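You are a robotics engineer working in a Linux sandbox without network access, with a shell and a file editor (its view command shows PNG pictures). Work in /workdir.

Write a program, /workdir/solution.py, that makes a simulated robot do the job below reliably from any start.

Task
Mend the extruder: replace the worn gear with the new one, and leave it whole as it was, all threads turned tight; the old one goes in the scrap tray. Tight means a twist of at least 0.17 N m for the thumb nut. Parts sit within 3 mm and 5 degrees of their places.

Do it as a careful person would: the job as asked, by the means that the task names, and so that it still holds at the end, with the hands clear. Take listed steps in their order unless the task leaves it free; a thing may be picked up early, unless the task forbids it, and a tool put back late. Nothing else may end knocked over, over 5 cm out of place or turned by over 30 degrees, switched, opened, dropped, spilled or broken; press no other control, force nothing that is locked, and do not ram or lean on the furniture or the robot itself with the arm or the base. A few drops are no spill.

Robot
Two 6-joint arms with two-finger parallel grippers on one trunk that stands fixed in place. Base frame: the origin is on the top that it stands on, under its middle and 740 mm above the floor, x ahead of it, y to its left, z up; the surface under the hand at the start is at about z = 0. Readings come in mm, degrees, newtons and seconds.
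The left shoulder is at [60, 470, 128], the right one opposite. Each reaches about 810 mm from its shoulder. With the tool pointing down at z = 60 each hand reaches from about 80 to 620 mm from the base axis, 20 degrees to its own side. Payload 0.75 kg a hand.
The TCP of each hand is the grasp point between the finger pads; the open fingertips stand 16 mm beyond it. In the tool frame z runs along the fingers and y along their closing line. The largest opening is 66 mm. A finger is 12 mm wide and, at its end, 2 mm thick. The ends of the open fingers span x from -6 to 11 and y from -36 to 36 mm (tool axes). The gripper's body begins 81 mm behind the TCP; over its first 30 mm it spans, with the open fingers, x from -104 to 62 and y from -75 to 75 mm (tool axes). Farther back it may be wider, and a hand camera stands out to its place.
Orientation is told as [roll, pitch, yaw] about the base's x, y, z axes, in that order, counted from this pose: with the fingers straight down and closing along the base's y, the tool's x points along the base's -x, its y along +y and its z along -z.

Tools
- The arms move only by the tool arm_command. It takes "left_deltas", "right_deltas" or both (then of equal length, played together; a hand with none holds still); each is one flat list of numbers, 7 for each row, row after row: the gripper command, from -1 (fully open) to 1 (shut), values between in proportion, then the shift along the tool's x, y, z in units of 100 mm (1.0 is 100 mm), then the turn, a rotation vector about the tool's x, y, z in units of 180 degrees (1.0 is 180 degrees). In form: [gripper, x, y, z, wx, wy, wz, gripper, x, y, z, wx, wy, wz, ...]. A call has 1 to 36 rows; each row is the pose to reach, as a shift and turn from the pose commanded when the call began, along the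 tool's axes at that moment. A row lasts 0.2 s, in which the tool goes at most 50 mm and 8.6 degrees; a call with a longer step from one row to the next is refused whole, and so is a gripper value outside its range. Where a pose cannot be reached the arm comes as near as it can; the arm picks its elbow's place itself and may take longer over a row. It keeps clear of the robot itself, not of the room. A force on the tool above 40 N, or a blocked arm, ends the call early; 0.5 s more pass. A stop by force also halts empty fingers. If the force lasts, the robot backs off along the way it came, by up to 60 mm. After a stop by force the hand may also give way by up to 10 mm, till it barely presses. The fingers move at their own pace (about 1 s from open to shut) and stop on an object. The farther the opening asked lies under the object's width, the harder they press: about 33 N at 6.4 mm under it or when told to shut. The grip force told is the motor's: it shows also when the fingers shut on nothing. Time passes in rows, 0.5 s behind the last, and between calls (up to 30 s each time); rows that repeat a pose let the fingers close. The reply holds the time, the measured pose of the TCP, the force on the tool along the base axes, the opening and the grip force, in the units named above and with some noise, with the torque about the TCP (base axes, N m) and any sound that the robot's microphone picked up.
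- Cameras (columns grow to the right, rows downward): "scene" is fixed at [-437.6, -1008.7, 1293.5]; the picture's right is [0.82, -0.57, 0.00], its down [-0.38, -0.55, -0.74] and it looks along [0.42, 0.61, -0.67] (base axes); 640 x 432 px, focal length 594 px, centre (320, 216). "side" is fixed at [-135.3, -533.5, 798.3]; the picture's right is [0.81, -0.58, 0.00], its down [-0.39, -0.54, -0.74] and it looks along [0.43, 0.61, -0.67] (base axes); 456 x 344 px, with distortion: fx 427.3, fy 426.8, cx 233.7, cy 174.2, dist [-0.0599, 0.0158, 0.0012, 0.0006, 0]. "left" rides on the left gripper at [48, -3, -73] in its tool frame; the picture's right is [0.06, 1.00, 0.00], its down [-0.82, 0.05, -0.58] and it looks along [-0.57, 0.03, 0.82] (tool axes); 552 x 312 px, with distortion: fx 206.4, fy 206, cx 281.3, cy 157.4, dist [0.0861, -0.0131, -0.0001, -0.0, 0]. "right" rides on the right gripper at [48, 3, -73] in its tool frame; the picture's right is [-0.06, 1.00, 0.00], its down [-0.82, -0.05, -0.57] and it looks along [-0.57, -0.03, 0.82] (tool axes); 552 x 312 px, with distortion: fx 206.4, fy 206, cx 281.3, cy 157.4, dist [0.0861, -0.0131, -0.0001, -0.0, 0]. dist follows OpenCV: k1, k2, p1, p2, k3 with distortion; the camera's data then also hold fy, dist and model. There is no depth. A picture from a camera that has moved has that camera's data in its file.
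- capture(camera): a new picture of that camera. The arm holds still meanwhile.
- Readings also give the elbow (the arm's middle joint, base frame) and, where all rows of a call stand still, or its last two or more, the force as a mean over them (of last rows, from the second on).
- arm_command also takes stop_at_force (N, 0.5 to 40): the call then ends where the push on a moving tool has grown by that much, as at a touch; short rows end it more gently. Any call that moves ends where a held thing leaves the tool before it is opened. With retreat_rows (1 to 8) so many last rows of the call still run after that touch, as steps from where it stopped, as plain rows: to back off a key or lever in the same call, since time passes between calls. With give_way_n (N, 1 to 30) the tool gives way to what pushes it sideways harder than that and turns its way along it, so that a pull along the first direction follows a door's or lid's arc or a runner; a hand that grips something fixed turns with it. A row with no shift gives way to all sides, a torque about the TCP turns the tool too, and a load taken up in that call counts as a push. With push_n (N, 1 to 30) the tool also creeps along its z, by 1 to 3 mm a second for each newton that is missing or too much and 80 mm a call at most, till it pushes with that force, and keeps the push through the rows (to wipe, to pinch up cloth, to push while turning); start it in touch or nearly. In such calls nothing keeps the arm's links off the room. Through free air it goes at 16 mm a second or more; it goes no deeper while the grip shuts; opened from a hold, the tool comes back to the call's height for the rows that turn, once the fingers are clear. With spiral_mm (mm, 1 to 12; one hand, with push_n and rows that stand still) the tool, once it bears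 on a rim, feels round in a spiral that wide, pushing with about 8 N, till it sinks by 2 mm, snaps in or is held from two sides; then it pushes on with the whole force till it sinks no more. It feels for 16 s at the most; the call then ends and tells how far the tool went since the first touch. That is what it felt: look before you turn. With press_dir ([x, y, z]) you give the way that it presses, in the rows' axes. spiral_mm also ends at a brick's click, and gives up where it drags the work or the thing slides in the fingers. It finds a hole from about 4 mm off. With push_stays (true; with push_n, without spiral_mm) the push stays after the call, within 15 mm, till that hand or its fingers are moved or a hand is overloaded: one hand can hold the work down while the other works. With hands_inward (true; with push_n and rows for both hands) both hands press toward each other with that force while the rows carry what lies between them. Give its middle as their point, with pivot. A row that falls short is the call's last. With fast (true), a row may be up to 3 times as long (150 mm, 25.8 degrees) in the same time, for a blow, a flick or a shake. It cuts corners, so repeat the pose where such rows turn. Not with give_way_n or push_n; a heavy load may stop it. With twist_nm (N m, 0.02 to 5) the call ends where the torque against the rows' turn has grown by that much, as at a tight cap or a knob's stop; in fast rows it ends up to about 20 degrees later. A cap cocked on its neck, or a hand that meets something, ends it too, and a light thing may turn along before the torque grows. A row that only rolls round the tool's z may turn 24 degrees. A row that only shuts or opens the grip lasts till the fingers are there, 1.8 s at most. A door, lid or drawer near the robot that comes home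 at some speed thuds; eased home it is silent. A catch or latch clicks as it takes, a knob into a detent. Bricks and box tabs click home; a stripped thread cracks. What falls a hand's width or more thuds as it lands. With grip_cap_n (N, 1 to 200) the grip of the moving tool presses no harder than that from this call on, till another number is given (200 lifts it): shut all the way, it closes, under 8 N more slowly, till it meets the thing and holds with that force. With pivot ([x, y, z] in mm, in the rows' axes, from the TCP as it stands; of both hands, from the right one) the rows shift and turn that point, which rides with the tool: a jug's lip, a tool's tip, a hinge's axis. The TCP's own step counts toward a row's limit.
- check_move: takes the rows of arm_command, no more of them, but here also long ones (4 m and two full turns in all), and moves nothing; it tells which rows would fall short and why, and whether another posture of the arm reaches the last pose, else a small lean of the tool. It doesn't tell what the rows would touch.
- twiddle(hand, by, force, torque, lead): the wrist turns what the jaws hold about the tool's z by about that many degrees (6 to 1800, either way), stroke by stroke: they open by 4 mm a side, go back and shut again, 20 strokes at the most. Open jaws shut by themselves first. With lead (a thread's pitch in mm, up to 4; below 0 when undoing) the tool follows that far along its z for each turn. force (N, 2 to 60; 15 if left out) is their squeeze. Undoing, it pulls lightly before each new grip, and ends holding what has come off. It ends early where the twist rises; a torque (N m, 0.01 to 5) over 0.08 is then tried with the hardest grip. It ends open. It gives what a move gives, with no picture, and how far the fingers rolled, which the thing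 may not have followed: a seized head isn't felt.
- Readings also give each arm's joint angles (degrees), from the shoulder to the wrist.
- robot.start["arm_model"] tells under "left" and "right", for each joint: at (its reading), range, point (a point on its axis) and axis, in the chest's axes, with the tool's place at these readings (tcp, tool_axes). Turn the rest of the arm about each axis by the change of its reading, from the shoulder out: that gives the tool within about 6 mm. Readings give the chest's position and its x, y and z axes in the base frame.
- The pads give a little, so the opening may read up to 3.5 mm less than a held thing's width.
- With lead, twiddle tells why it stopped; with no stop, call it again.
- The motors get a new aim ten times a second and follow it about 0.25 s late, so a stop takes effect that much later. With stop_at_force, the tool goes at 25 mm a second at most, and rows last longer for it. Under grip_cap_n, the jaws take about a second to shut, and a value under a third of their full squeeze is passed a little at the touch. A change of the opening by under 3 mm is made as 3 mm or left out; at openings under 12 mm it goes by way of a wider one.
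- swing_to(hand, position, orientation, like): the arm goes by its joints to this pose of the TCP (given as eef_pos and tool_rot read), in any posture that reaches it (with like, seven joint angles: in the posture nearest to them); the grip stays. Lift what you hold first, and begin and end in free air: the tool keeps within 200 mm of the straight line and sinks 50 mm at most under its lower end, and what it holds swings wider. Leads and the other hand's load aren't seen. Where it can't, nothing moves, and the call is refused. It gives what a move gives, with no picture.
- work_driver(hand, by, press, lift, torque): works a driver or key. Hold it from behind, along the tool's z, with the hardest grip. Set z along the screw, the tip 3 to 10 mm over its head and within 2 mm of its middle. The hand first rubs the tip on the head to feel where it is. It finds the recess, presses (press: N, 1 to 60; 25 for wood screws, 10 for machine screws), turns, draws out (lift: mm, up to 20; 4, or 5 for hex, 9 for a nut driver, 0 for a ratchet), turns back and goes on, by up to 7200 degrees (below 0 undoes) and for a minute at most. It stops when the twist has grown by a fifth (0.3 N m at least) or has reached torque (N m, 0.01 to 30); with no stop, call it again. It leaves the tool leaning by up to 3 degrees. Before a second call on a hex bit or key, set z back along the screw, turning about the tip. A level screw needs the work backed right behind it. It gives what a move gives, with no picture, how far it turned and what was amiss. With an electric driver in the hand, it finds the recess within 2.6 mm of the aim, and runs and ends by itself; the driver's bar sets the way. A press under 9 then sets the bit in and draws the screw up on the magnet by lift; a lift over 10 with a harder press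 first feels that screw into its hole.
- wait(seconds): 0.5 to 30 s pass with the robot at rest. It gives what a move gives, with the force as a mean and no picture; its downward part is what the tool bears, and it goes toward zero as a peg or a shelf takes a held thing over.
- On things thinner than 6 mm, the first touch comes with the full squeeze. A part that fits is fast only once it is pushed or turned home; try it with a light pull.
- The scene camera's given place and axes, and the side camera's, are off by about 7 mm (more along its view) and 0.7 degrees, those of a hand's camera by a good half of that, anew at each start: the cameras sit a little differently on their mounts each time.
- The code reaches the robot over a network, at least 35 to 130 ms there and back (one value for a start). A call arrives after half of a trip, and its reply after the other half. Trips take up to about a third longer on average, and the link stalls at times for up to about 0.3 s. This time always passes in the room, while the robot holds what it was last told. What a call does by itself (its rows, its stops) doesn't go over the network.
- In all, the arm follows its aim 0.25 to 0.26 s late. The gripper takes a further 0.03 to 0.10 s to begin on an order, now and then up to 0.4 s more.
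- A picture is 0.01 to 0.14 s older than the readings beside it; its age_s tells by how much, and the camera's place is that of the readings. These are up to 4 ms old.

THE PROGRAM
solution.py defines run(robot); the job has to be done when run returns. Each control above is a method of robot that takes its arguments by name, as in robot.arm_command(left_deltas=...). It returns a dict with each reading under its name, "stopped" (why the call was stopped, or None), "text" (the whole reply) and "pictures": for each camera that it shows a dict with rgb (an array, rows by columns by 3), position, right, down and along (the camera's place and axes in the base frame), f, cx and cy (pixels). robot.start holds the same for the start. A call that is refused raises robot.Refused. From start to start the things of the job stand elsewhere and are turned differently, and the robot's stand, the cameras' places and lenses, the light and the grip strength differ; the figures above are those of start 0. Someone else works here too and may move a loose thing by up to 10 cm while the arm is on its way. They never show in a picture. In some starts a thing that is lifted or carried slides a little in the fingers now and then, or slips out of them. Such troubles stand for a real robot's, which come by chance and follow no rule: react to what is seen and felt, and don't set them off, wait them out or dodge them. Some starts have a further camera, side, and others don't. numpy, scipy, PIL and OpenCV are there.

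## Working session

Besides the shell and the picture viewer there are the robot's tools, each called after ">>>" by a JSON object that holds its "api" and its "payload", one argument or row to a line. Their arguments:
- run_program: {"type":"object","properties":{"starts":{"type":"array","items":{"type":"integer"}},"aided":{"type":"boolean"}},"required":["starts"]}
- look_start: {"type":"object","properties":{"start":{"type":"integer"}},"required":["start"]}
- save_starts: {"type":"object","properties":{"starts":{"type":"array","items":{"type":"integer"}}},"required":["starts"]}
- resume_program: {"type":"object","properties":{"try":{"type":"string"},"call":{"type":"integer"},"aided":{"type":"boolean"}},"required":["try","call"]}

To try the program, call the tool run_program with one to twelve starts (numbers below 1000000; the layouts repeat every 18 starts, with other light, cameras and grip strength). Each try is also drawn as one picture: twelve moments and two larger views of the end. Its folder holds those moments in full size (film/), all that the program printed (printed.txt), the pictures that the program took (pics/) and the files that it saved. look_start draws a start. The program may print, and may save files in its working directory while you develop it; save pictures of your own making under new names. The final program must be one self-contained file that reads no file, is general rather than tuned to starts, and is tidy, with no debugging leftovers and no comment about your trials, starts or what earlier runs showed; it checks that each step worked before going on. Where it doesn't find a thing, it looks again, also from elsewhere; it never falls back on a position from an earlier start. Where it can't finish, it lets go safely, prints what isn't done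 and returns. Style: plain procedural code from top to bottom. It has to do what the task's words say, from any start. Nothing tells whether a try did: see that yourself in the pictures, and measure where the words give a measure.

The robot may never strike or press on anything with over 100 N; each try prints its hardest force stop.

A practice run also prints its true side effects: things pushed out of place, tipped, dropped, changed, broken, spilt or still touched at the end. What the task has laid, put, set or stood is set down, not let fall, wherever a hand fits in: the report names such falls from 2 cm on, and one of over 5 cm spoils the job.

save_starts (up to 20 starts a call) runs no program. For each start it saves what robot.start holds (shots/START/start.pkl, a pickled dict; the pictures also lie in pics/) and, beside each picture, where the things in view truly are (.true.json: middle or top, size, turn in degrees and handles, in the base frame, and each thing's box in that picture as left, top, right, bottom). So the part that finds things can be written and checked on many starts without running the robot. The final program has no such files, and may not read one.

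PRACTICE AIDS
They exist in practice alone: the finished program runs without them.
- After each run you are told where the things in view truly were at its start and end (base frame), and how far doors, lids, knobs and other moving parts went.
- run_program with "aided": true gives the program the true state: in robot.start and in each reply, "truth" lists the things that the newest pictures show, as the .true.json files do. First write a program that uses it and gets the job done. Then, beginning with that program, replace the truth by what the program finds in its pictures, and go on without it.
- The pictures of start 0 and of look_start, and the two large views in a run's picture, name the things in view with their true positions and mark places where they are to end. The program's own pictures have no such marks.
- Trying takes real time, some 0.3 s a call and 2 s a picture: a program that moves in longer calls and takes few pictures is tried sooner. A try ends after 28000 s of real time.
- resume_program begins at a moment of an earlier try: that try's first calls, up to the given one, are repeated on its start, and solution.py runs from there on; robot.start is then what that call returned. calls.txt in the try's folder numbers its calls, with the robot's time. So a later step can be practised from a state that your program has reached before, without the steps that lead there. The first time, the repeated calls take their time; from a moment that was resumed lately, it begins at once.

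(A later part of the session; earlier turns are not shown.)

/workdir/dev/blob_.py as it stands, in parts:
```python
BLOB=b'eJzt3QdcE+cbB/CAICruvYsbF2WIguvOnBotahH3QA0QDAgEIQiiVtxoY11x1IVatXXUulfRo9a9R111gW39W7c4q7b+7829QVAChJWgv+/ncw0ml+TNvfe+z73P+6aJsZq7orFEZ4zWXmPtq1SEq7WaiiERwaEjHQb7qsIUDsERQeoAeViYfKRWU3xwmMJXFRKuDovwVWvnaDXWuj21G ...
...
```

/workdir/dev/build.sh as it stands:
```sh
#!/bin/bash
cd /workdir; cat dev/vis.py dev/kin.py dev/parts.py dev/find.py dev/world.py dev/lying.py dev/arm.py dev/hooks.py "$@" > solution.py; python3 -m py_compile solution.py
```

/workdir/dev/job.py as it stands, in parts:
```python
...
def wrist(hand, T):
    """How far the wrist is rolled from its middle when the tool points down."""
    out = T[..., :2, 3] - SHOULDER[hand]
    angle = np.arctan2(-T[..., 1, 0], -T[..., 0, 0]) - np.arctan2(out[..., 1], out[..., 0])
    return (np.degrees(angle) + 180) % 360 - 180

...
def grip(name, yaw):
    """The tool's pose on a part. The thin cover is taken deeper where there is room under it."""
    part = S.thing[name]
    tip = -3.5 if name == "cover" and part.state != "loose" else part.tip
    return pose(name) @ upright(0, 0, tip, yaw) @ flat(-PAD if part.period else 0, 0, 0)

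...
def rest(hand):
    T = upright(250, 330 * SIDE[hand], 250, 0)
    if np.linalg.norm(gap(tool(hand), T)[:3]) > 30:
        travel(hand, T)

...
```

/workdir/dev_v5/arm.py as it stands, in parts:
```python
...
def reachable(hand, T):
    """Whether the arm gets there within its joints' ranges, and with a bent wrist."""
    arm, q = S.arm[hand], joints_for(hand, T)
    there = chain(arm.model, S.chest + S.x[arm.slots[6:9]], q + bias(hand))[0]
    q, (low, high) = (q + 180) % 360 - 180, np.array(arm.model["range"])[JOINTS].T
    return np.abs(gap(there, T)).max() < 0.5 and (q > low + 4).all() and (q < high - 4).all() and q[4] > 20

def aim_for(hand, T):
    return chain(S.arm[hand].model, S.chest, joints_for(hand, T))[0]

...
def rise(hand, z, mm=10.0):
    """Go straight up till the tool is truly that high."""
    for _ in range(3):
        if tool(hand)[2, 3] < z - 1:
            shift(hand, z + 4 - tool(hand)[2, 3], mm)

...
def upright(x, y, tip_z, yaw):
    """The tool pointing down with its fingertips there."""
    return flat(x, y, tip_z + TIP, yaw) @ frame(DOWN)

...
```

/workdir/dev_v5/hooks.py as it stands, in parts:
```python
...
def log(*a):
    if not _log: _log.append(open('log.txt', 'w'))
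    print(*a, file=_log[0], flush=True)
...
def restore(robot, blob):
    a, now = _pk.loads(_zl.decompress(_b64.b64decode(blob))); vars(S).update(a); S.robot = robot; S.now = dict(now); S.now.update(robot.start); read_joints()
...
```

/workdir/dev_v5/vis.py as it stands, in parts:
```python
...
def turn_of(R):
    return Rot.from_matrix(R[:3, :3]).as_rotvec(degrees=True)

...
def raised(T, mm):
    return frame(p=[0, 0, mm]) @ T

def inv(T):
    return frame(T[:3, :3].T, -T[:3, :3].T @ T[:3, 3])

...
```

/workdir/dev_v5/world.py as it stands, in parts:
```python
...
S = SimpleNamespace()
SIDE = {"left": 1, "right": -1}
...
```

View /workdir/runs/029_start34/film.png

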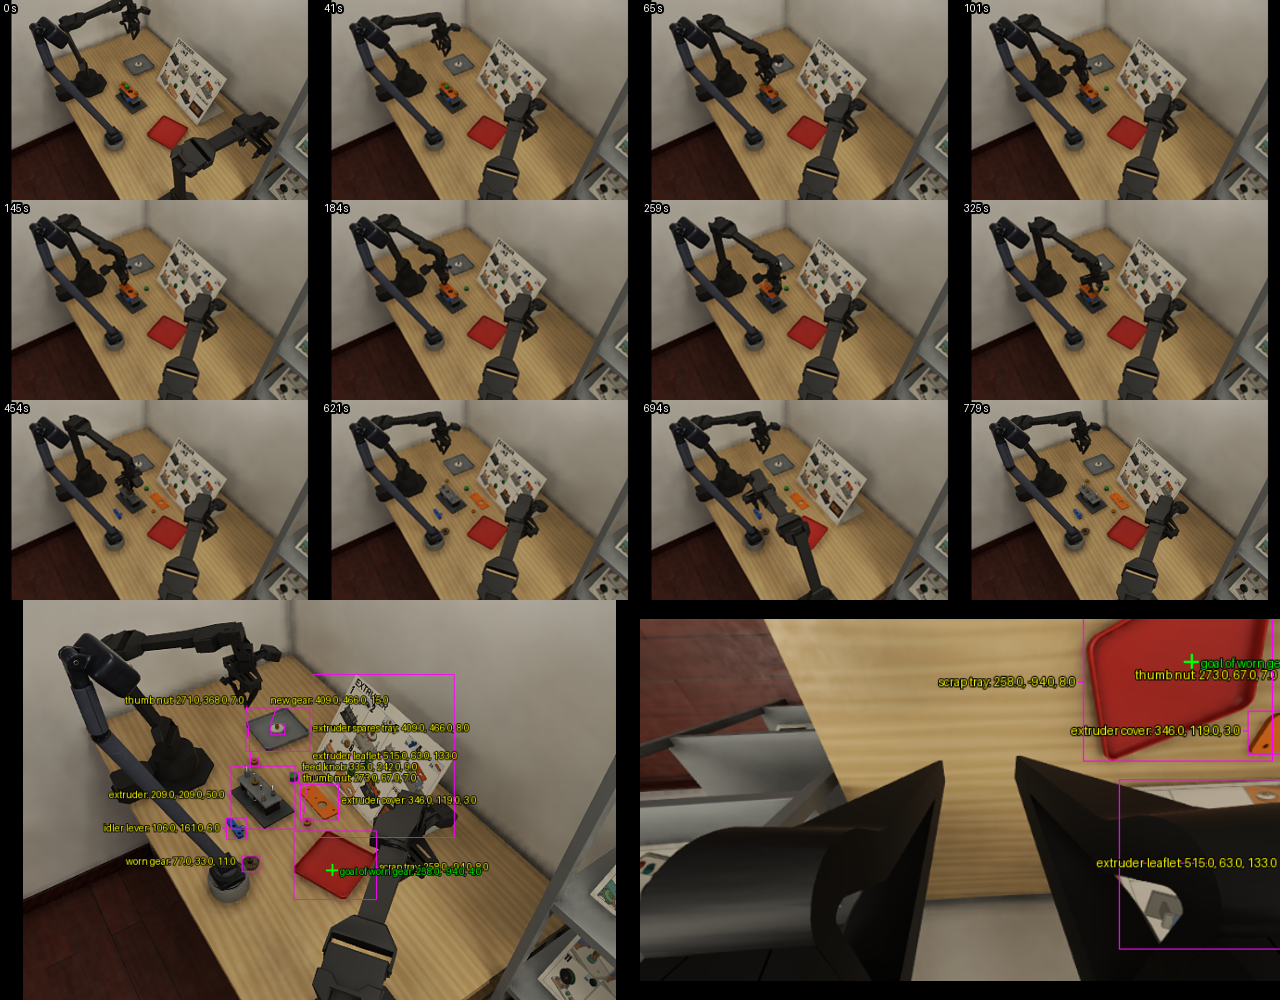

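```bash
cd /workdir && sed -n 377,466p runs/029_start34/log.txt | cut -c1-220
```

```text
   spot worn gear [172.5  15. ] wrist -13.88800116090681 clear [30.] cost 194.367846888797
460.1 l [  4.   -1.1 128.6] F [ 0.9 -1.2 -6.2] Mz -0.03 q6 -21 w 12.7   
465.4 l [184.9 -54.3  49.1] F [-1.8 11.8 -1.1] Mz 0.01 q6 -9 w 12.7   
  v66 worn gear ok good 0.87 n 55 sur 1.3 d [ 0.6  0.2 -2.4 -0.1 -0.5 -0. ]
   hold [-0.7  0.2  2.4] [ 0.1 -0.5  0. ]
466.9 l [187.9 -54.3  31.6] F [0.  0.8 2.4] Mz 0.04 q6 -9 w 12.7   
468.1 l [186.7 -52.5  22.2] F [ 0.8 -0.1  3.7] Mz 0.08 q6 -10 w 12.7   
469.2 l [186.6 -52.4  19. ] F [0.5 1.1 2.8] Mz 0.04 q6 -10 w 12.7   
471.1 l [187.6 -52.3   9. ] F [-0.3  1.4 -1.2] Mz -0.04 q6 -9 w 12.7 {'stop_at_force': 3} stopped in row 6 (left hand): the force on the tool changed by as much as was asked; the commanded pose now lies on the row's line
   down [172.4  14.7  -3.1] -3.0971870764914797
472.2 l [186.  -52.7   9.1] F [-1.8  3.5 -1.5] Mz -0.03 q6 -10 w 29.8   
474.4 l [183.5 -53.1  52.3] F [-0.2 -2.7 -6.4] Mz -0.03 q6 -10 w 29.8   
475.6 l [183.6 -53.2  63.1] F [ 0.4 -2.7 -6.1] Mz -0.01 q6 -10 w 29.8   
  v67 worn gear ok good 1.00 n 68 sur 1.5 d [-3.  -1.   1.8 -0.   0.5 -0.1]
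478.1 l [184.5 -53.1 128.4] F [ 0.1 -2.8 -6.1] Mz 0.02 q6 -10 w 29.8   
481.7 l [-120.3   51.1  250.5] F [ 1.5 -1.9 -4.2] Mz -0.02 q6 40 w 29.8   
485.6 r [184.2 -84.3 168.3] F [ -2.8 -16.8  -6.4] Mz 0.02 q6 81 w 66.0   
  v68 worn gear ok good 1.00 n 40 sur 1.7 d [ 5.7  5.7  2.1  0.2  0.1 -0.9]
489.0 r [186.4 -52.1 125.9] F [-3.9 -9.  -0.4] Mz -0.07 q6 3 w 30.1   
490.4 r [184.6 -50.3  81.6] F [1.2 2.8 5.6] Mz -0.01 q6 3 w 30.1   
  v69 worn gear ok good 0.97 n 62 sur 1.6 d [-2.   0.   2.1  0.6  1.3 -2. ]
492.3 r [186. -49.  37.] F [0.  1.5 4.8] Mz 0.08 q6 4 w 30.1   
  v70 worn gear NO good 0.00 n 0 sur 0.0 d [-0. -0.  0.  0.  0.  0.]
  v70 worn gear NO good 0.00 n 0 sur 0.0 d [-0. -0.  0.  0.  0.  0.]
!! the worn gear is not where it was
== again_492 492.3
495.4 r [187.2 -49.4 109.7] F [ 0.5  0.4 -5.8] Mz 0.0 q6 4 w 30.1   
496.6 r [187.8 -49.3 129.2] F [ 0.6  0.6 -5.9] Mz -0.01 q6 4 w 30.1   
500.2 r [536.3  -3.9 244.7] F [ 0.   0.3 -6.8] Mz -0.04 q6 39 w 30.1   
503.9 l [182.7 -87.2 177.6] F [-2.8 13.4 -4.3] Mz -0.01 q6 84 w 29.8   
  v71 worn gear NO good 0.24 n 5 sur 0.6 d [ 3.7 -3.5  0.  -0.   0.1 -0. ]
  v71 worn gear ok good 1.00 n 13 sur 0.9 d [-6.6 -2.4 -0.2 -0.   0.  -0. ]
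  v71 worn gear ok good 1.00 n 13 sur 0.9 d [-6.6 -2.4 -0.2 -0.   0.  -0. ]
507.8 l [-119.    53.5  250.9] F [ 5.8 -4.9  3.6] Mz -0.03 q6 40 w 29.8   
511.6 r [169.8 -88.6 167.6] F [ -2.6 -18.2  -5.8] Mz 0.05 q6 84 w 30.1   
  v72 worn gear ok good 1.00 n 17 sur 0.3 d [-0.3 -0.7 -0.1 -0.1  0.   0.3]
515.6 r [ 163.6 -141.7  182.3] F [  0.4 -13.8  -7. ] Mz -0.04 q6 0 w 30.1   
517.8 r [ 164.9 -142.1   75.6] F [-1.   6.8  3.4] Mz -0.03 q6 -0 w 30.1   
  v73 worn gear ok good 0.99 n 67 sur 0.9 d [ 0.1  0.3  1.9  0.9 -0.1  0.3]
519.7 r [ 164.1 -140.5   34.5] F [-0.1  2.   3.7] Mz -0.01 q6 -0 w 30.1   
  v74 worn gear ok good 0.74 n 58 sur 0.5 d [-0.2 -0.  -0.   0.4 -0.9  0. ]
521.1 r [ 165.8 -142.5   31.7] F [ 0.6 10.   1.4] Mz 0.03 q6 -1 w 30.1   
522.2 r [ 165.  -144.6   31.7] F [ 0.9  5.6 -2.3] Mz 0.08 q6 -1 w 30.1   
523.4 r [ 164.9 -146.3   31.9] F [ 1.   9.  -2.5] Mz 0.03 q6 -1 w 30.1   
524.6 r [ 164.8 -146.2   32.2] F [ 1.4  6.3 -3. ] Mz 0.03 q6 -1 w 30.1   
  v75 worn gear ok good 0.90 n 66 sur 0.8 d [-0.1 -0.3  1.   0.5 -0.9  0.1]
526.3 r [ 163.3 -145.1   24.2] F [-0.5  7.2  2.9] Mz -0.06 q6 -1 w 30.1   
  v76 worn gear ok good 0.77 n 56 sur 0.6 d [-0.1  0.2 -0.5 -0.7 -0.4  0. ]
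527.3 r [ 163.5 -145.    22.2] F [0.4 3.3 3. ] Mz 0.0 q6 -1 w 30.1   ["right hand out of reach, approached as far as the arm can: row 1 (row 1: the arm would meet the robot's body; short by 7.0 mm and 0.0 degrees)"]
528.0 r [ 163.5 -145.    22. ] F [1.3 4.  3.7] Mz -0.01 q6 -1 w 30.1   ["right hand out of reach, approached as far as the arm can: row 1 (row 1: the arm would meet the robot's body; short by 10.0 mm and 1.0 degrees)"]
528.8 r [ 163.7 -145.1   21.8] F [0.3 5.3 3.6] Mz -0.05 q6 -1 w 30.1   ["right hand out of reach, approached as far as the arm can: row 1 (row 1: the arm would meet the robot's body; short by 10.0 mm and 0.0 degrees)"]
529.6 r [ 164.  -145.2   21.4] F [0.1 3.8 3.6] Mz -0.05 q6 -1 w 30.1   ["right hand out of reach, approached as far as the arm can: row 1 (row 1: the arm would meet the robot's body; short by 10.0 mm and 0.0 degrees)"]
530.4 r [ 164.  -145.2   21.3] F [0.5 3.1 3.1] Mz -0.04 q6 -1 w 30.1   ["right hand out of reach, approached as far as the arm can: row 1 (row 1: the arm would meet the robot's body; short by 11.0 mm and 0.0 degrees)"]
531.2 r [ 164.1 -145.2   21.1] F [0.9 0.9 2.6] Mz -0.03 q6 -1 w 30.1   ["right hand out of reach, approached as far as the arm can: row 1 (row 1: the arm would meet the robot's body; short by 10.0 mm and 0.0 degrees)"]
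532.0 r [ 164.2 -145.2   21. ] F [0.6 0.  3.1] Mz -0.04 q6 -1 w 30.1   ["right hand out of reach, approached as far as the arm can: row 1 (row 1: the arm would meet the robot's body; short by 10.0 mm and 0.0 degrees)"]
532.7 r [ 164.2 -145.3   20.9] F [0.6 0.3 2.1] Mz -0.02 q6 -1 w 30.1   ["right hand out of reach, approached as far as the arm can: row 1 (row 1: the arm would meet the robot's body; short by 10.0 mm and 0.0 degrees)"]
533.5 r [ 164.3 -145.3   20.8] F [-0.3 -0.3  2.1] Mz 0.0 q6 -1 w 30.1   ["right hand out of reach, approached as far as the arm can: row 1 (row 1: the arm would meet the robot's body; short by 11.0 mm and 0.0 degrees)"]
534.3 r [ 164.3 -145.3   20.7] F [ 0.2 -0.8  2. ] Mz -0.02 q6 -1 w 30.1   ["right hand out of reach, approached as far as the arm can: row 1 (row 1: the arm would meet the robot's body; short by 12.0 mm and 0.0 degrees)"
!! the fingers can't get round the worn gear
== again_534 534.3
538.8 r [ 165.4 -145.7  184.5] F [ -0.5 -10.7  -7.2] Mz 0.02 q6 -1 w 30.1   
539.8 r [ 165.8 -145.7  194.7] F [ -0.2 -13.8  -7.5] Mz 0.02 q6 -1 w 30.1   
544.0 r [537.6  -4.4 243.9] F [ 0.4  0.7 -5.7] Mz -0.01 q6 37 w 30.1   
547.7 l [166.3 -93.6 178.9] F [-1.7 11.8 -4.7] Mz -0.02 q6 85 w 29.8   
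  v77 worn gear ok good 1.00 n 17 sur 0.8 d [-6.4 -1.9 -0.3 -0.   0.  -0. ]
  v77 worn gear NO good 0.69 n 11 sur 1.6 d [10.  -8.   0.5 -0.  -0.1 -0. ]
  v77 worn gear ok good 1.00 n 17 sur 0.8 d [-6.4 -1.9 -0.3 -0.   0.  -0. ]
551.4 l [-117.8   51.9  253.4] F [ 5.1 -4.2  1.4] Mz 0.01 q6 41 w 29.8   
555.2 r [169.3 -94.3 175. ] F [ -2.4 -18.2  -7.4] Mz 0.05 q6 83 w 30.1   
  v78 worn gear ok good 0.96 n 23 sur 0.6 d [-0.2 -1.3  0.1  0.4 -0.3  0.2]
559.3 r [ 165.6 -145.3  188.7] F [  0.3 -11.6  -5.7] Mz 0.02 q6 -0 w 30.1   
561.5 r [ 164.9 -145.1   83.9] F [1.  8.5 3.5] Mz -0.01 q6 -1 w 30.1   
  v79 worn gear ok good 0.97 n 62 sur 0.8 d [-0.1 -0.4  1.9  0.6  0.2  0. ]
563.4 r [ 165.1 -145.    43.5] F [-0.7  3.6  3.8] Mz 0.03 q6 -1 w 30.1   
  v80 worn gear ok good 0.94 n 73 sur 0.8 d [-0.  -0.3  1.1  1.1 -0.1 -0. ]
564.7 r [ 164.6 -144.9   35.5] F [0.2 2.5 3.6] Mz 0.04 q6 -1 w 30.1   
  v81 worn gear ok good 0.90 n 69 sur 0.7 d [-0.1 -0.3  0.6  1.   0.2 -0. ]
566.1 r [ 164.1 -145.    26. ] F [-0.3  1.5  4.5] Mz 0.03 q6 -1 w 30.1   ["right hand out of reach, approached as far as the arm can: row 3 (row 3: the arm would meet the robot's body; short by 5.0 mm and 0.0 degrees)"]
  v82 worn gear ok good 0.93 n 68 sur 0.8 d [-0.1 -0.5  0.9 -0.3 -0.5  0. ]
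567.0 r [ 164.2 -145.    25.4] F [-0.4  2.6  4.5] Mz 0.0 q6 -1 w 30.1   ["right hand out of reach, approached as far as the arm can: row 1 (row 1: the arm would meet the robot's body; short by 9.0 mm and 0.0 degrees)"]
567.8 r [ 164.4 -145.    25.2] F [0.1 0.8 3.8] Mz 0.03 q6 -1 w 30.1   ["right hand out of reach, approached as far as the arm can: row 1 (row 1: the arm would meet the robot's body; short by 9.0 mm and 0.0 degrees)"]
568.6 r [ 164.5 -145.1   24.9] F [-0.7 -0.2  3.2] Mz 0.04 q6 -1 w 30.1   ["right hand out of reach, approached as far as the arm can: row 1 (row 1: the arm would meet the robot's body; short by 10.0 mm and 0.0 degrees)"]
569.4 r [ 164.6 -145.1   24.7] F [-0.5 -0.1  3.2] Mz -0.01 q6 -1 w 30.1   ["right hand out of reach, approached as far as the arm can: row 1 (row 1: the arm would meet the robot's body; short by 10.0 mm and 0.0 degrees)"
570.2 r [ 164.6 -145.1   24.5] F [ 0.6 -0.9  3. ] Mz -0.01 q6 -1 w 30.1   ["right hand out of reach, approached as far as the arm can: row 1 (row 1: the arm would meet the robot's body; short by 10.0 mm and 0.0 degrees)"
571.0 r [ 164.7 -145.2   24.4] F [-0.3 -0.2  2.2] Mz 0.02 q6 -1 w 30.1   ["right hand out of reach, approached as far as the arm can: row 1 (row 1: the arm would meet the robot's body; short by 10.0 mm and 0.0 degrees)"]
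571.8 r [ 164.8 -145.    24.1] F [ 0. -1.  3.] Mz 0.06 q6 -1 w 30.1   ["right hand out of reach, approached as far as the arm can: row 1 (row 1: the arm would meet the robot's body; short by 11.0 mm and 0.0 degrees)"]
572.5 r [ 164.8 -145.    24. ] F [ 0.4 -2.   2.4] Mz 0.06 q6 -1 w 30.1   ["right hand out of reach, approached as far as the arm can: row 1 (row 1: the arm would meet the robot's body; short by 10.0 mm and 0.0 degrees)"]
573.3 r [ 164.9 -145.    23.8] F [ 0.5 -1.1  2.5] Mz 0.03 q6 -1 w 30.1   ["right hand out of reach, approached as far as the arm can: row 1 (row 1: the arm would meet the robot's body; short by 11.0 mm and 0.0 degrees)"]
574.1 r [ 165.  -145.    23.7] F [ 0.6 -1.3  2.8] Mz 0.06 q6 -1 w 30.1   ["right hand out of reach, approached as far as the arm can: row 1 (row 1: the arm would meet the robot's body; short by 11.0 mm and 0.0 degrees)"]
!! the fingers can't get round the worn gear
```

```bash
cd /workdir && dev/summ.sh 022 400 | tail -4; cat dev/blob.py; cat dev/x7.py dev/x6.py; cat dev/drift.py; sed -n 1,80p dev/kin.py
```

```text
022_start26: [.11 .26 .24 .23 .26];[.16 .15 .1 .11 .23];[.18 .17 .09 .1 .21];[.14 .17 .12 .1 .21];[.15 .09 .17 .19 .19];[.14 .13 .14 .14 .26];[.21 .16 .07 .15 .22];[.2 .17 .08 .15 .21];stalled [-.4  .2  9. ];
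022_start27: [.05 .17 .18 .14 .21];[.15 .08 .15 .21 .26];[.21 .17 .13 .09 .09];[.21 .19 .18 .1 .16];[.14 .09 .19 .18 .2];[.15 .18 .13 .21 .2];[.2 .16 .16 .09 .08];[.26 .19 .23 .17 .13];stalled [.4 .2 9.2];
022_start28: [.1 .19 .17 .28];stalled [ .7  1.4 12.4];[.25 .22 .11 .16 .16];[.23 .21 .19 .12 .13];[.3];stalled [1.6 1.2 9.2];
022_start29: [.22 .25 .34];[.18 .23 .28];
import sys,glob,zlib,base64,pickle
d=glob.glob(f'/workdir/runs/{int(sys.argv[1]):03d}_start{sys.argv[2]}')[0];b=open(f'{d}/state_{sys.argv[3]}.pkl','rb').read()
t=pickle.loads(b)[1]['time'];rows=[l.split() for l in open(d+'/calls.txt')]
k=[int(r[0]) for r in rows if r[0].isdigit() and abs(float(r[1])-t)<0.051 and r[3]!='capture']
open('/workdir/dev/blob_.py','w').write(f'BLOB={base64.b64encode(zlib.compress(b))!r}\nLABEL={sys.argv[3]!r}\n');print(d.split('/')[-1],'call',k)
def run(robot):
    restore(robot, BLOB); h = 'left'
    for name in ('nut A', 'nut B'):
        reach_for(h, name); grip_nut(h, name, 0); felt = []
        for k in range(16):
            r = roll(h, -1.5); felt.append(S.robot.wait(seconds=0.6)['left_moment'][2])
        print(name, felt)
        open_to(h, 36); rise(h, 150)
def run(robot):
    restore(robot, BLOB); h = 'left'
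    for k in range(22):
        r = roll(h, 5); r = S.robot.wait(seconds=1.0)
        log('   M', r['left_moment'], r['left_joint angles'][6], [l for l in r['text'].split('\n') if 'heard' in l], [(t['name'][:8], t['yaw']) for t in S.robot.capture(camera='side')['truth'] if t['name'] in ('thumb nut', 'extruder')])
import re,sys,glob,numpy as np
for f in sorted(glob.glob(f'/workdir/runs/{sys.argv[1]}_start{sys.argv[2] if len(sys.argv)>2 else "*"}/log.txt')):
    acc=np.zeros(3); out=[]
    for l in open(f):
        m=re.search(r'extruder ok .* d \[(.*)\]',l)
        if m:
            d=np.array(m.group(1).split(),float); acc+=d[[0,1,5]]
        if l.startswith('==') and 'again' not in l:
            if 'survey' not in l and (np.hypot(*acc[:2])>4 or abs(acc[2])>3): out.append(f"{l.split()[1]} {np.round(acc).astype(int)}")
            acc[:]=0
    print(f.split('/')[-2],'; '.join(out))
JOINTS = [0, 1, 3, 4, 5, 6]
DOWN = np.diag([-1.0, 1.0, -1.0])

def read_tool(r, hand):
    return frame(Rot.from_euler("xyz", r[hand + "_tool_rot"], degrees=True).as_matrix() @ DOWN, r[hand + "_eef_pos"])

def chain(model, chest, q):
    """Tool frame and Jacobian (mm and degrees for each degree) at six joint angles."""
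    T, axes, points = frame(p=chest), [], []
    for j, angle in zip(JOINTS, q):
        axis, point = unit(np.array(model["axis"][j])), np.array(model["point"][j])
        axes.append(T[:3, :3] @ axis), points.append(carry(T, point))
        R = spin(axis * (angle - model["at"][j]))
        T = T @ frame(R, point - R @ point)
    T = T @ frame(Rot.from_matrix(np.array(model["tool_axes"]).T).as_matrix(), model["tcp"])
    return T, np.vstack([np.radians(np.cross(axes, T[:3, 3] - np.array(points))).T, np.array(axes).T])

def gap(A, B):
    return np.r_[B[:3, 3] - A[:3, 3], turn_of(B @ inv(A))]

def solve(model, chest, T, q):
    q = np.array(q, float)
    for _ in range(30):
        now, J = chain(model, chest, q)
        step = np.linalg.solve(J.T @ J + 1e-4 * np.eye(6), J.T @ gap(now, T))
        q += step * min(1, 20 / (np.abs(step).max() + 1e-9))
        if np.abs(step).max() < 1e-4:
            break
    return q
```

```bash
cd /workdir && cat dev/world.py
```

```text
# ---------------------------------------------------------------- what is known
# One Kalman filter holds the errors of each arm's readings (joint offsets, a shift of its base, a turn of its
# camera) and the place and yaw of each thing that stands on the table.

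from types import SimpleNamespace
S = SimpleNamespace()
SIDE = {"left": 1, "right": -1}
ARM_DOUBT = [0.8, 0.4, 0.4, 2.0, 2.2, 2.6, 4.5, 2.0, 1.0, 0.3, 0.3, 0.3]

def begin(robot):
    start = robot.start
    S.robot, S.now, S.chest, S.arm, S.thing = robot, dict(start), np.array(start["chest position"]), {}, {}
    for k, hand in enumerate(SIDE):
        pic, aim = start["pictures"][hand], read_tool(start, hand)
        mount, _ = fit_mount([(pic, start[hand + "_width"])], inv(aim) @ camera_frame(pic))
        S.arm[hand] = SimpleNamespace(model=start["arm_model"][hand], mount=mount, aim=aim, grip=-1.0, q=None,
                                      slots=np.arange(12) + 12 * k)
    for k, (name, kind) in enumerate(KINDS.items()):
        state = "fitted" if "home" in kind and name != "new gear" else "unseen"
        S.thing[name] = SimpleNamespace(**kind, state=state, floor=0.0, play=np.eye(4), seen_by=set(), makeshift=0,
                                        slots=np.arange(3) + 24 + 3 * k)
    S.leaflet = np.zeros(GRID.shape[:2], np.float32)
    S.x = np.zeros(24 + 3 * len(KINDS))
    S.P = np.diag(np.r_[ARM_DOUBT, ARM_DOUBT, np.ones(3 * len(KINDS))] ** 2)
    read_joints()

def read_joints():
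    for hand, arm in S.arm.items():
        q = solve(arm.model, S.chest, read_tool(S.now, hand), np.array(S.now[hand + "_joint angles"])[JOINTS])
        if arm.q is not None:
            moved = np.minimum(np.abs(q - arm.q), 30)
            loosen(arm.slots[:9], np.sqrt(np.r_[moved * [1, 1, 1, 4, 4, 2] * 1e-4, [0.001 * moved[:3].sum()] * 3]))
        arm.q = q

def loosen(slots, by):
    S.P[slots, slots] += np.square(by)

def bias(hand):
    return S.x[S.arm[hand].slots[:6]]

def tool(hand, x=None):
    """Where the tool truly is, as far as the looks tell."""
    arm = S.arm[hand]
    error = (S.x if x is None else x)[arm.slots]
    return chain(arm.model, S.chest + error[6:9], arm.q + error[:6])[0]

def camera(hand, x=None):
    arm = S.arm[hand]
    return tool(hand, x) @ frame(spin((S.x if x is None else x)[arm.slots[9:]])) @ arm.mount

def pose(name, x=None):
    thing = S.thing[name]
    if thing.state in ("fitted", "perched"):
        return home(name, x) @ thing.play
    if thing.state in SIDE:
        return tool(thing.state, x) @ thing.hold
    if thing.state == "askew":
        return pose("extruder", x) @ thing.lie
    a, b, yaw = (S.x if x is None else x)[thing.slots]
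    return flat(a, b, thing.floor, yaw)

def home(name, x=None):
    return pose("extruder", x) @ flat(*S.thing[name].home)

def yaw_of(T):
    return np.degrees(np.arctan2(T[1, 0], T[0, 0]))

def lay(name, T, mm, degrees, floor=0.0):
    """Take a thing to lie about there, whatever was known of it."""
    thing = S.thing[name]
    thing.state, thing.floor, thing.seen_by = "loose", floor, set()
    S.x[thing.slots] = *T[:2, 3], yaw_of(T)
    S.P[thing.slots], S.P[:, thing.slots] = 0, 0
    loosen(thing.slots, [mm, mm, degrees])

def lose(name):
    lay(name, pose(name), 30, 30)
    S.thing[name].state = "lost"

def shape_of(name):
    """A thing's slabs; the extruder's include those of its fitted parts."""
    if name != "extruder":
        return S.thing[name].shape
    shape = list(FRAME)
    for part in S.thing.values():
        if part.state == "fitted":
            x, y, z = part.home + part.play[:3, 3]
            shape += [dict(s, c=s["c"] + [x, y], z=(s["z"][0] + z, s["z"][1] + z),
                           holes=[(a + x, b + y, r) for a, b, r in s["holes"]],
                           edges=s["edges"] and s["tone"] not in ("brown", "hole", "black")) for s in part.shape]
    return shape

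def in_view(view, name):
    """The bodies as the camera should see them, the named one first. Of other trays only the floors count."""
    back = inv(camera(view["hand"]))
    bodies = [(shape_of(name), back @ pose(name))]
    for n, thing in S.thing.items():
        if n != name and thing.state not in ("fitted", "unseen", "lost", "askew"):
            floor = [dict(thing.shape[0], z=(TRAY_FLOOR - 1, TRAY_FLOOR - 1))]
            bodies.append((floor if "tray" in n else shape_of(n), back @ pose(n)))
    return bodies

def look(hand):
    pic = S.robot.capture(camera=hand)["pictures"][hand]
    return dict(make_view(pic, S.arm[hand].mount, S.now[hand + "_width"]), hand=hand)

def middle(name):
    return np.array([0, 0, 70.0 if name == "extruder" else S.thing[name].shape[0]["z"][1]])

def model_doubt(name, T):
    """What a fit of this thing may be off by, however well its edges agree."""
    eye = inv(T)[:3, 3] - middle(name)
    size, C = S.thing[name].size, np.zeros((6, 6))
    C[:3, :3] = 0.12 ** 2 * np.eye(3) + np.outer(eye, eye) * (0.12 / size) ** 2
    C[3:, 3:] = np.diag(np.square([200 / size ** 2, 200 / size ** 2, 4 / size]))
    return C

def slopes(hand, name, x):
    """A thing as the camera should see it, and how that changes with each entry of the filter."""
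    seen = lambda y: inv(camera(hand, y)) @ pose(name, y)
    T, H = seen(x), np.zeros((6, len(x)))
    for k in np.r_[S.arm[hand].slots, S.thing[name].slots]:
        H[:, k] = change(T, seen(x + 0.01 * (np.arange(len(x)) == k)), middle(name)) / 0.01
    return T, H

def merit(fit):
    return fit["good"] * fit["count"]

def best_fit(view, name, prior, doubt, starts):
    """Fit a thing from one start after another, till its edges agree well."""
    (shape, _), *others = in_view(view, name)
    best = None
    for T in starts:
        fit = fit_body(view, [(shape, T)] + others, prior, doubt, middle(name))
        best = fit if best is None or merit(fit) > merit(best) else best
        if best["good"] > 0.8 and best["count"] >= 12:
            break
    best["ok"] = best["good"] > 0.55 and best["count"] >= 12 and best["surprise"] < 7
    note(view, name, best, best["ok"], prior)
    return best

def match(view, name):
    """Fit a thing that stands on the table to a picture, starting from where it should be."""
    centre = middle(name)
    T, H = slopes(view["hand"], name, S.x)
    C = H @ S.P @ H.T + model_doubt(name, T)
    blur = np.sqrt(np.trace(C[:3, :3])) * view["pic"]["f"] / np.linalg.norm(carry(T, centre))
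    if blur <= 2:
        return best_fit(view, name, T, C, [T])
    (shape, _), *others = in_view(view, name)
    turn = min(int(np.sqrt(C[5, 5]) * 0.8), 6) if S.thing[name].period else 0
    tilts = [(0, 0), (3, 0), (-3, 0), (0, 3), (0, -3)] if C[3, 3] + C[4, 4] > 2 and turn else [(0, 0)]
    starts = (seek_body(view, [(shape, nudge(T, np.r_[0, 0, 0, tilt, 0], centre))] + others,
                        int(min(2.5 * blur + 4, 50)), 3 * np.arange(-turn, turn + 1), centre) for tilt in tilts)
    return best_fit(view, name, T, C, starts)

def observe(view, name):
    """Learn from a picture of a thing, which may have been nudged. True if it is there, False if it plainly isn't."""
    fit, x, before = match(view, name), S.x, S.P.copy()
    if fit["good"] < 0.72 or fit["surprise"] > 3.5:
        loosen(S.thing[name].slots, [4, 4, 3])
        nudged = match(view, name)
        if nudged["ok"] and merit(nudged) > merit(fit) * (0.95 if fit["surprise"] > 3.5 else 1.2):
            fit = nudged
        else:
            S.P = before
    if not fit["ok"]:
        return False if fit["edges"] >= 20 and (fit["good"] < 0.35 or fit["surprise"] >= 7) else None
    for _ in range(2):
        T, H = slopes(view["hand"], name, x)
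        noise = model_doubt(name, T)
        K = S.P @ H.T @ np.linalg.inv(H @ S.P @ H.T + noise)
        x = S.x + K @ (change(T, fit["T"], middle(name)) + H @ (x - S.x))
    keep = np.eye(len(x)) - K @ H
    S.x, S.P = x, keep @ S.P @ keep.T + K @ (noise + fit["doubt"]) @ K.T
    S.thing[name].seen_by.add(view["hand"])
    return True

def observe_held(view, name):
    """See how a part lies in the fingers, where it may have slid or swung. Tells whether it was seen."""
    hand, part = view["hand"], S.thing[name]
    if part.makeshift:
        return False
    back = inv(camera(hand)) @ tool(hand)
    A = np.kron(np.eye(2), part.gripped[:3, :3])
    doubt = A.T @ np.diag(np.square([0.8, 0.3, 3.0, 0.4, 2.0, 0.6])) @ A
    starts = [back @ frame(p=[0, 0, slide]) @ part.hold for slide in (0, 4, 8, -4)]
    fit = best_fit(view, name, back @ part.gripped, doubt, starts)
    if fit["ok"]:
        part.hold = inv(back) @ fit["T"]
    log('   hold', part.hold[:3, 3] - part.gripped[:3, 3], turn_of(part.hold @ inv(part.gripped)))
    return fit["ok"]

def gauge(view, name, heights):
    """See how a part sits on its pins, at about one of these heights. Tells whether it was seen there."""
    part, T = S.thing[name], inv(camera(view["hand"])) @ home(name)
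    tilt = 0.5 if "nut" in name else 2.5
    doubt = np.diag(np.square([0.6, 0.6, 2.0 + np.ptp(heights), tilt, tilt, 1.0]))
    part.state = "perched"
    fit = best_fit(view, name, T @ flat(0, 0, np.mean(heights)), doubt, [T @ flat(0, 0, z) for z in heights])
    if fit["ok"]:
        part.play = inv(T) @ fit["T"]
    log('   play', part.play[:3, 3], turn_of(part.play))
    return fit["ok"]

def tray_under(T):
    """The tray in which this place lies, if any."""
    for name in ("scrap tray", "spares tray"):
        if S.thing[name].state == "loose" and np.abs(carry(inv(pose(name)), T[:3, 3])[:2]).max() < 78:
            return name

def guesses(view, cam, name):
    """Poses of a thing that the colours in a picture suggest, with their scores."""
    thing = S.thing[name]
    if name == "extruder":
        cover = S.thing["cover"]
        if cover.state != "fitted":
            return spots(view, cam, FRAME[:1], 0, 360)
        return [(score, T @ inv(flat(*cover.home))) for score, T in spots(view, cam, cover.shape, 80, 360)]
    if "tray" in name:
        return spots(view, cam, thing.shape, 0, thing.period)
    found, others = [], [n for n, t in S.thing.items() if n != name and t.state == "loose" and "tray" not in n]
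    for score, T in spots(view, cam, thing.shape, 0, thing.period, 6):
        if all(np.linalg.norm(gap(T, pose(n))[:2]) > 15 for n in others) and S.leaflet[cell(T[:2, 3])] < 20:
            found.append((score + 0.3, raised(T, TRAY_FLOOR)) if tray_under(T) else (score, T))
    return sorted(found, key=lambda item: -item[0])

def search(view, name):
    """Look for a thing in the whole of a hand's picture."""
    thing = S.thing[name]
    before, best, place = (S.x.copy(), S.P.copy(), thing.state, thing.floor), 0, None
    for score, T in guesses(view, camera(view["hand"]), name)[:6 if thing.period == 360 else 3]:
        if score > 0.2:
            lay(name, T, 8, 5, T[2, 3])
            fit = match(view, name)
            if fit["ok"] and merit(fit) > best and fit["good"] > 0.65:
                best, place = merit(fit), pose(name)
    S.x, S.P, thing.state, thing.floor = before
    if best:
        lay(name, place, 8, 5, place[2, 3])
    return bool(best and observe(view, name))
```

```bash
cd /workdir/dev && python3 blob.py 29 34 again_534 && cat > x11.py <<'EOF'
def probe(hand, T):
    A = aim_for(hand, T)
    rows = []
    for B in (raised(A, 150), A):
        D = inv(S.arm[hand].aim) @ B
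        rows += [S.arm[hand].grip, *(D[:3, 3] / 100), *(turn_of(D) / 180)]
    try:
        return S.robot.check_move(**{hand + "_deltas": [float(v) for v in rows]})
    except S.robot.Refused as e:
        return dict(text='REFUSED ' + str(e))
def run(robot):
    restore(robot, BLOB)
    rise('right', 160); rest('right')
    r = probe('right', grip('worn gear', 0)); log(r)
    for hand in SIDE:
        for yaw in range(0, 360, 30):
            T = grip('worn gear', yaw)
            log(hand, yaw, 'wrist %.0f' % wrist(hand, T), reachable(hand, T), probe(hand, T)['text'][:400])
    log(S.robot.wait(seconds=0.5)['time'])
    for hand in SIDE:
        for x, y in ((60, 0), (80, 0), (100, 0), (120, 0), (140, 0), (0, 80), (0, 100), (0, 120), (0, -80), (0, -100), (0, -120), (60, 350), (60, 300), (180, 470), (220, 470), (160, 370)):
            out = []
            for yaw in range(0, 360, 45):
                T = upright(x, y, 2, yaw)
                t = probe(hand, T)['text']
                out.append('B' if 'body' in t else 'x' if 'short' in t else '.' )
            log(hand, x, y, ''.join(out), ''.join('.' if reachable(hand, upright(x, y, 2, yaw)) else 'x' for yaw in range(0, 360, 45)))
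    log(S.robot.wait(seconds=0.5)['time'])
EOF
./build.sh dev/job.py dev/blob_.py dev/x11.py
```

```text
029_start34 call [354]
```

>>> {"api": "resume_program", "payload": {
  "try": "029_start34",
  "call": 354
}}

```text
start 34: the program ran to its end; ended at 569 s after 287 calls; force stops 0; side effects: none; picture: runs/030_start34/film.png
truly, at the start (base frame, mm): extruder middle [209.0, 209.0, 50.0], turned -85.0 degrees; new gear middle [409.0, 466.0, 15.0], turned -92.0 degrees; idler lever middle [199.0, 175.0, 73.0], turned -85.0 degrees; extruder cover middle [208.0, 220.0, 83.0], turned -85.0 degrees; thumb nut middle [203.0, 275.0, 93.0], turned -85.0 degrees; thumb nut middle [228.0, 168.0, 92.0], turned -85.0 degrees; feed knob middle [207.0, 234.0, 99.0], turned -85.0 degrees; worn gear middle [209.0, 202.0, 68.0], turned -85.0 degrees; extruder tray top [258.0, -94.0, 4.0], turned -68.0 degrees; extruder spares tray middle [409.0, 466.0, 8.0], turned -92.0 degrees; spool stand leaflet middle [525.0, -815.0, 173.0], turned -90.0 degrees; extruder leaflet middle [515.0, 63.0, 133.0], turned -92.0 degrees; scrap tray middle [258.0, -94.0, 8.0], turned -68.0 degrees
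truly, at the end (base frame, mm): extruder middle [209.0, 209.0, 50.0], turned -85.0 degrees; new gear middle [409.0, 466.0, 15.0], turned -92.0 degrees; idler lever middle [106.0, 161.0, 6.0], turned 180.0 degrees; extruder cover middle [346.0, 119.0, 3.0], turned -90.0 degrees; thumb nut middle [271.0, 368.0, 7.0], turned -16.0 degrees; thumb nut middle [273.0, 67.0, 7.0], turned -48.0 degrees; feed knob middle [335.0, 242.0, 9.0], turned -73.0 degrees; worn gear middle [77.0, 33.0, 11.0], turned -96.0 degrees; extruder tray top [258.0, -94.0, 4.0], turned -68.0 degrees; extruder spares tray middle [409.0, 466.0, 8.0], turned -92.0 degrees; scrap tray middle [258.0, -94.0, 8.0], turned -68.0 degrees; extruder leaflet middle [515.0, 63.0, 133.0], turned -92.0 degrees
```

```bash
cd /workdir && cut -c1-420 runs/030_start34/log.txt
```

```text
537.7 r [ 166.1 -145.2  133.5] F [-0.2  1.5 -6.5] Mz 0.01 q6 -1 w 30.1   
538.9 r [ 164.9 -145.5  150.7] F [ 1.1 -4.1 -6.5] Mz 0.0 q6 -1 w 30.1   
540.8 r [ 165.8 -145.7  200.9] F [ -1.1 -18.   -8.2] Mz -0.03 q6 -1 w 30.1   
544.9 r [537.8  -6.9 249.2] F [3.9 3.1 0.1] Mz 0.01 q6 38 w 30.1   
{'stopped': None, 'text': 'every row is in reach', 'every row is in reach': '', 'pictures': {}}
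left 0 wrist 88 True every row is in reach
left 30 wrist 118 True every row is in reach
left 60 wrist 148 True left hand would fall short: row 2 (row 2: the arm would meet the robot's body; short by 3.0 mm and 0.0 degrees; no clear posture reaches the last pose from here; it does with the tool turned by [-13.0, 7.0, 0.0] degrees about the base axes)
left 90 wrist 178 False left hand would fall short: row 1, 2 (row 1: joint 6 at its end (1 is at the shoulder); short by 17.0 mm and 4.0 degrees; no clear posture reaches the last pose from here; it does with the tool turned by [-11.0, 10.0, 0.0] degrees about the base axes)
left 120 wrist -152 True left hand would fall short: row 1, 2 (row 1: joint 6 at its end (1 is at the shoulder); short by 87.0 mm and 29.0 degrees; no clear posture reaches the last pose from here; it does with the tool turned by [-15.0, 3.0, 0.0] degrees about the base axes)
left 150 wrist -122 True left hand would fall short: row 1, 2 (row 1: joint 6 at its end (1 is at the shoulder); short by 130.0 mm and 54.0 degrees; no clear posture reaches the last pose from here; it does with the tool turned by [-13.0, 7.0, 0.0] degrees about the base axes)
left 180 wrist -92 True left hand would fall short: row 1, 2 (row 1: joint 6 at its end (1 is at the shoulder); short by 161.0 mm and 80.0 degrees; no clear posture reaches the last pose from here; it does with the tool turned by [-10.0, -11.0, 0.0] degrees about the base axes)
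left 210 wrist -62 True left hand would fall short: row 2 (row 2: the arm would meet the robot's body; short by 93.0 mm and 0.0 degrees; no clear posture reaches the last pose from here; it does with the tool turned by [13.0, 8.0, 0.0] degrees about the base axes)
left 240 wrist -32 True every row is in reach
left 270 wrist -2 True left hand would fall short: row 2 (row 2: the arm would meet the robot's body; short by 37.0 mm and 0.0 degrees; no clear posture reaches the last pose from here; it does with the tool turned by [-1.0, 15.0, 0.0] degrees about the base axes)
left 300 wrist 28 True left hand would fall short: row 2 (row 2: the arm would meet the robot's body; short by 34.0 mm and 0.0 degrees; no clear posture reaches the last pose from here; it does with the tool turned by [-8.0, 13.0, 0.0] degrees about the base axes)
left 330 wrist 58 True left hand would fall short: row 2 (row 2: the arm would meet the robot's body; short by 5.0 mm and 0.0 degrees; no clear posture reaches the last pose from here; it does with the tool turned by [-13.0, 7.0, 0.0] degrees about the base axes)
right 0 wrist -88 True every row is in reach
right 30 wrist -58 True every row is in reach
right 60 wrist -28 True every row is in reach
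right 90 wrist 2 True right hand would fall short: row 2 (row 2: the arm would meet the robot's body; short by 5.0 mm and 0.0 degrees; no clear posture reaches the last pose from here; it does with the tool turned by [-15.0, 0.0, 0.0] degrees about the base axes)
right 120 wrist 32 True right hand would fall short: row 2 (row 2: the arm would meet the robot's body; short by 27.0 mm and 0.0 degrees; no clear posture reaches the last pose from here; it does with the tool turned by [-14.0, 4.0, 0.0] degrees about the base axes)
right 150 wrist 62 True every row is in reach
right 180 wrist 92 True right hand would fall short: row 1, 2 (row 1: joint 6 at its end (1 is at the shoulder); short by 182.0 mm and 80.0 degrees; no clear posture reaches the last pose from here; it does with the tool turned by [-11.0, -10.0, 0.0] degrees about the base axes)
right 210 wrist 122 True right hand would fall short: row 1, 2 (row 1: joint 6 at its end (1 is at the shoulder); short by 146.0 mm and 54.0 degrees; no clear posture reaches the last pose from here; it does with the tool turned by [13.0, 7.0, 0.0] degrees about the base axes)
right 240 wrist 152 True right hand would fall short: row 1, 2 (row 1: joint 6 at its end (1 is at the shoulder); short by 94.0 mm and 28.0 degrees; another posture of the arm reaches the last pose)
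right 270 wrist -178 False right hand would fall short: row 1, 2 (row 1: joint 6 at its end (1 is at the shoulder); short by 12.0 mm and 3.0 degrees; no clear posture reaches the last pose from here; it does with the tool turned by [0.0, 15.0, 0.0] degrees about the base axes)
right 300 wrist -148 True right hand would fall short: row 2 (row 2: the arm would meet the robot's body; short by 23.0 mm and 0.0 degrees; no clear posture reaches the last pose from here; it does with the tool turned by [-7.0, 13.0, 0.0] degrees about the base axes)
right 330 wrist -118 True every row is in reach
547.8
left 60 0 BBxxxBBB ..x.....
left 80 0 BBxxxBBB ..x.....
left 100 0 ..xxx... ..x.....
left 120 0 ...xx... ..x.....
left 140 0 ...xx... ..x.....
left 0 80 BBxxxBBB ........
left 0 100 ..xxxBB. ........
left 0 120 ..xxx.B. ........
left 0 -80 BBBxxBBB ........
left 0 -100 xBBxxBxx ........
left 0 -120 xxxxxxxx ........
left 60 350 BBxxxBBB ..x.....
left 60 300 ..xxx... ..x.....
left 180 470 BBBBxBBB ....x...
left 220 470 ....x... ....x...
left 160 370 BBBxxBBB ...x....
right 60 0 BBBBxxxB ......x.
right 80 0 .BBBxxxB ......x.
right 100 0 ....xx.. ......x.
right 120 0 ....xx.. ......x.
right 140 0 ....xx.. ......x.
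right 0 80 BBBBxxBB ......x.
right 0 100 xxxxxxxx ......x.
right 0 120 xxxxxxxx ......x.
right 0 -80 BBBBxxxB ........
right 0 -100 ..BBxxx. ........
right 0 -120 ..B.xxx. ........
right 60 350 xxxxxxxx xxxxxxxx
right 60 300 xxxxxxxx xxxxxxxx
right 180 470 xxxxxxxx xxxxxxxx
right 220 470 xxxxxxxx xxxxxxxx
right 160 370 xxxxxxxx xxxxxxxx
568.9
```

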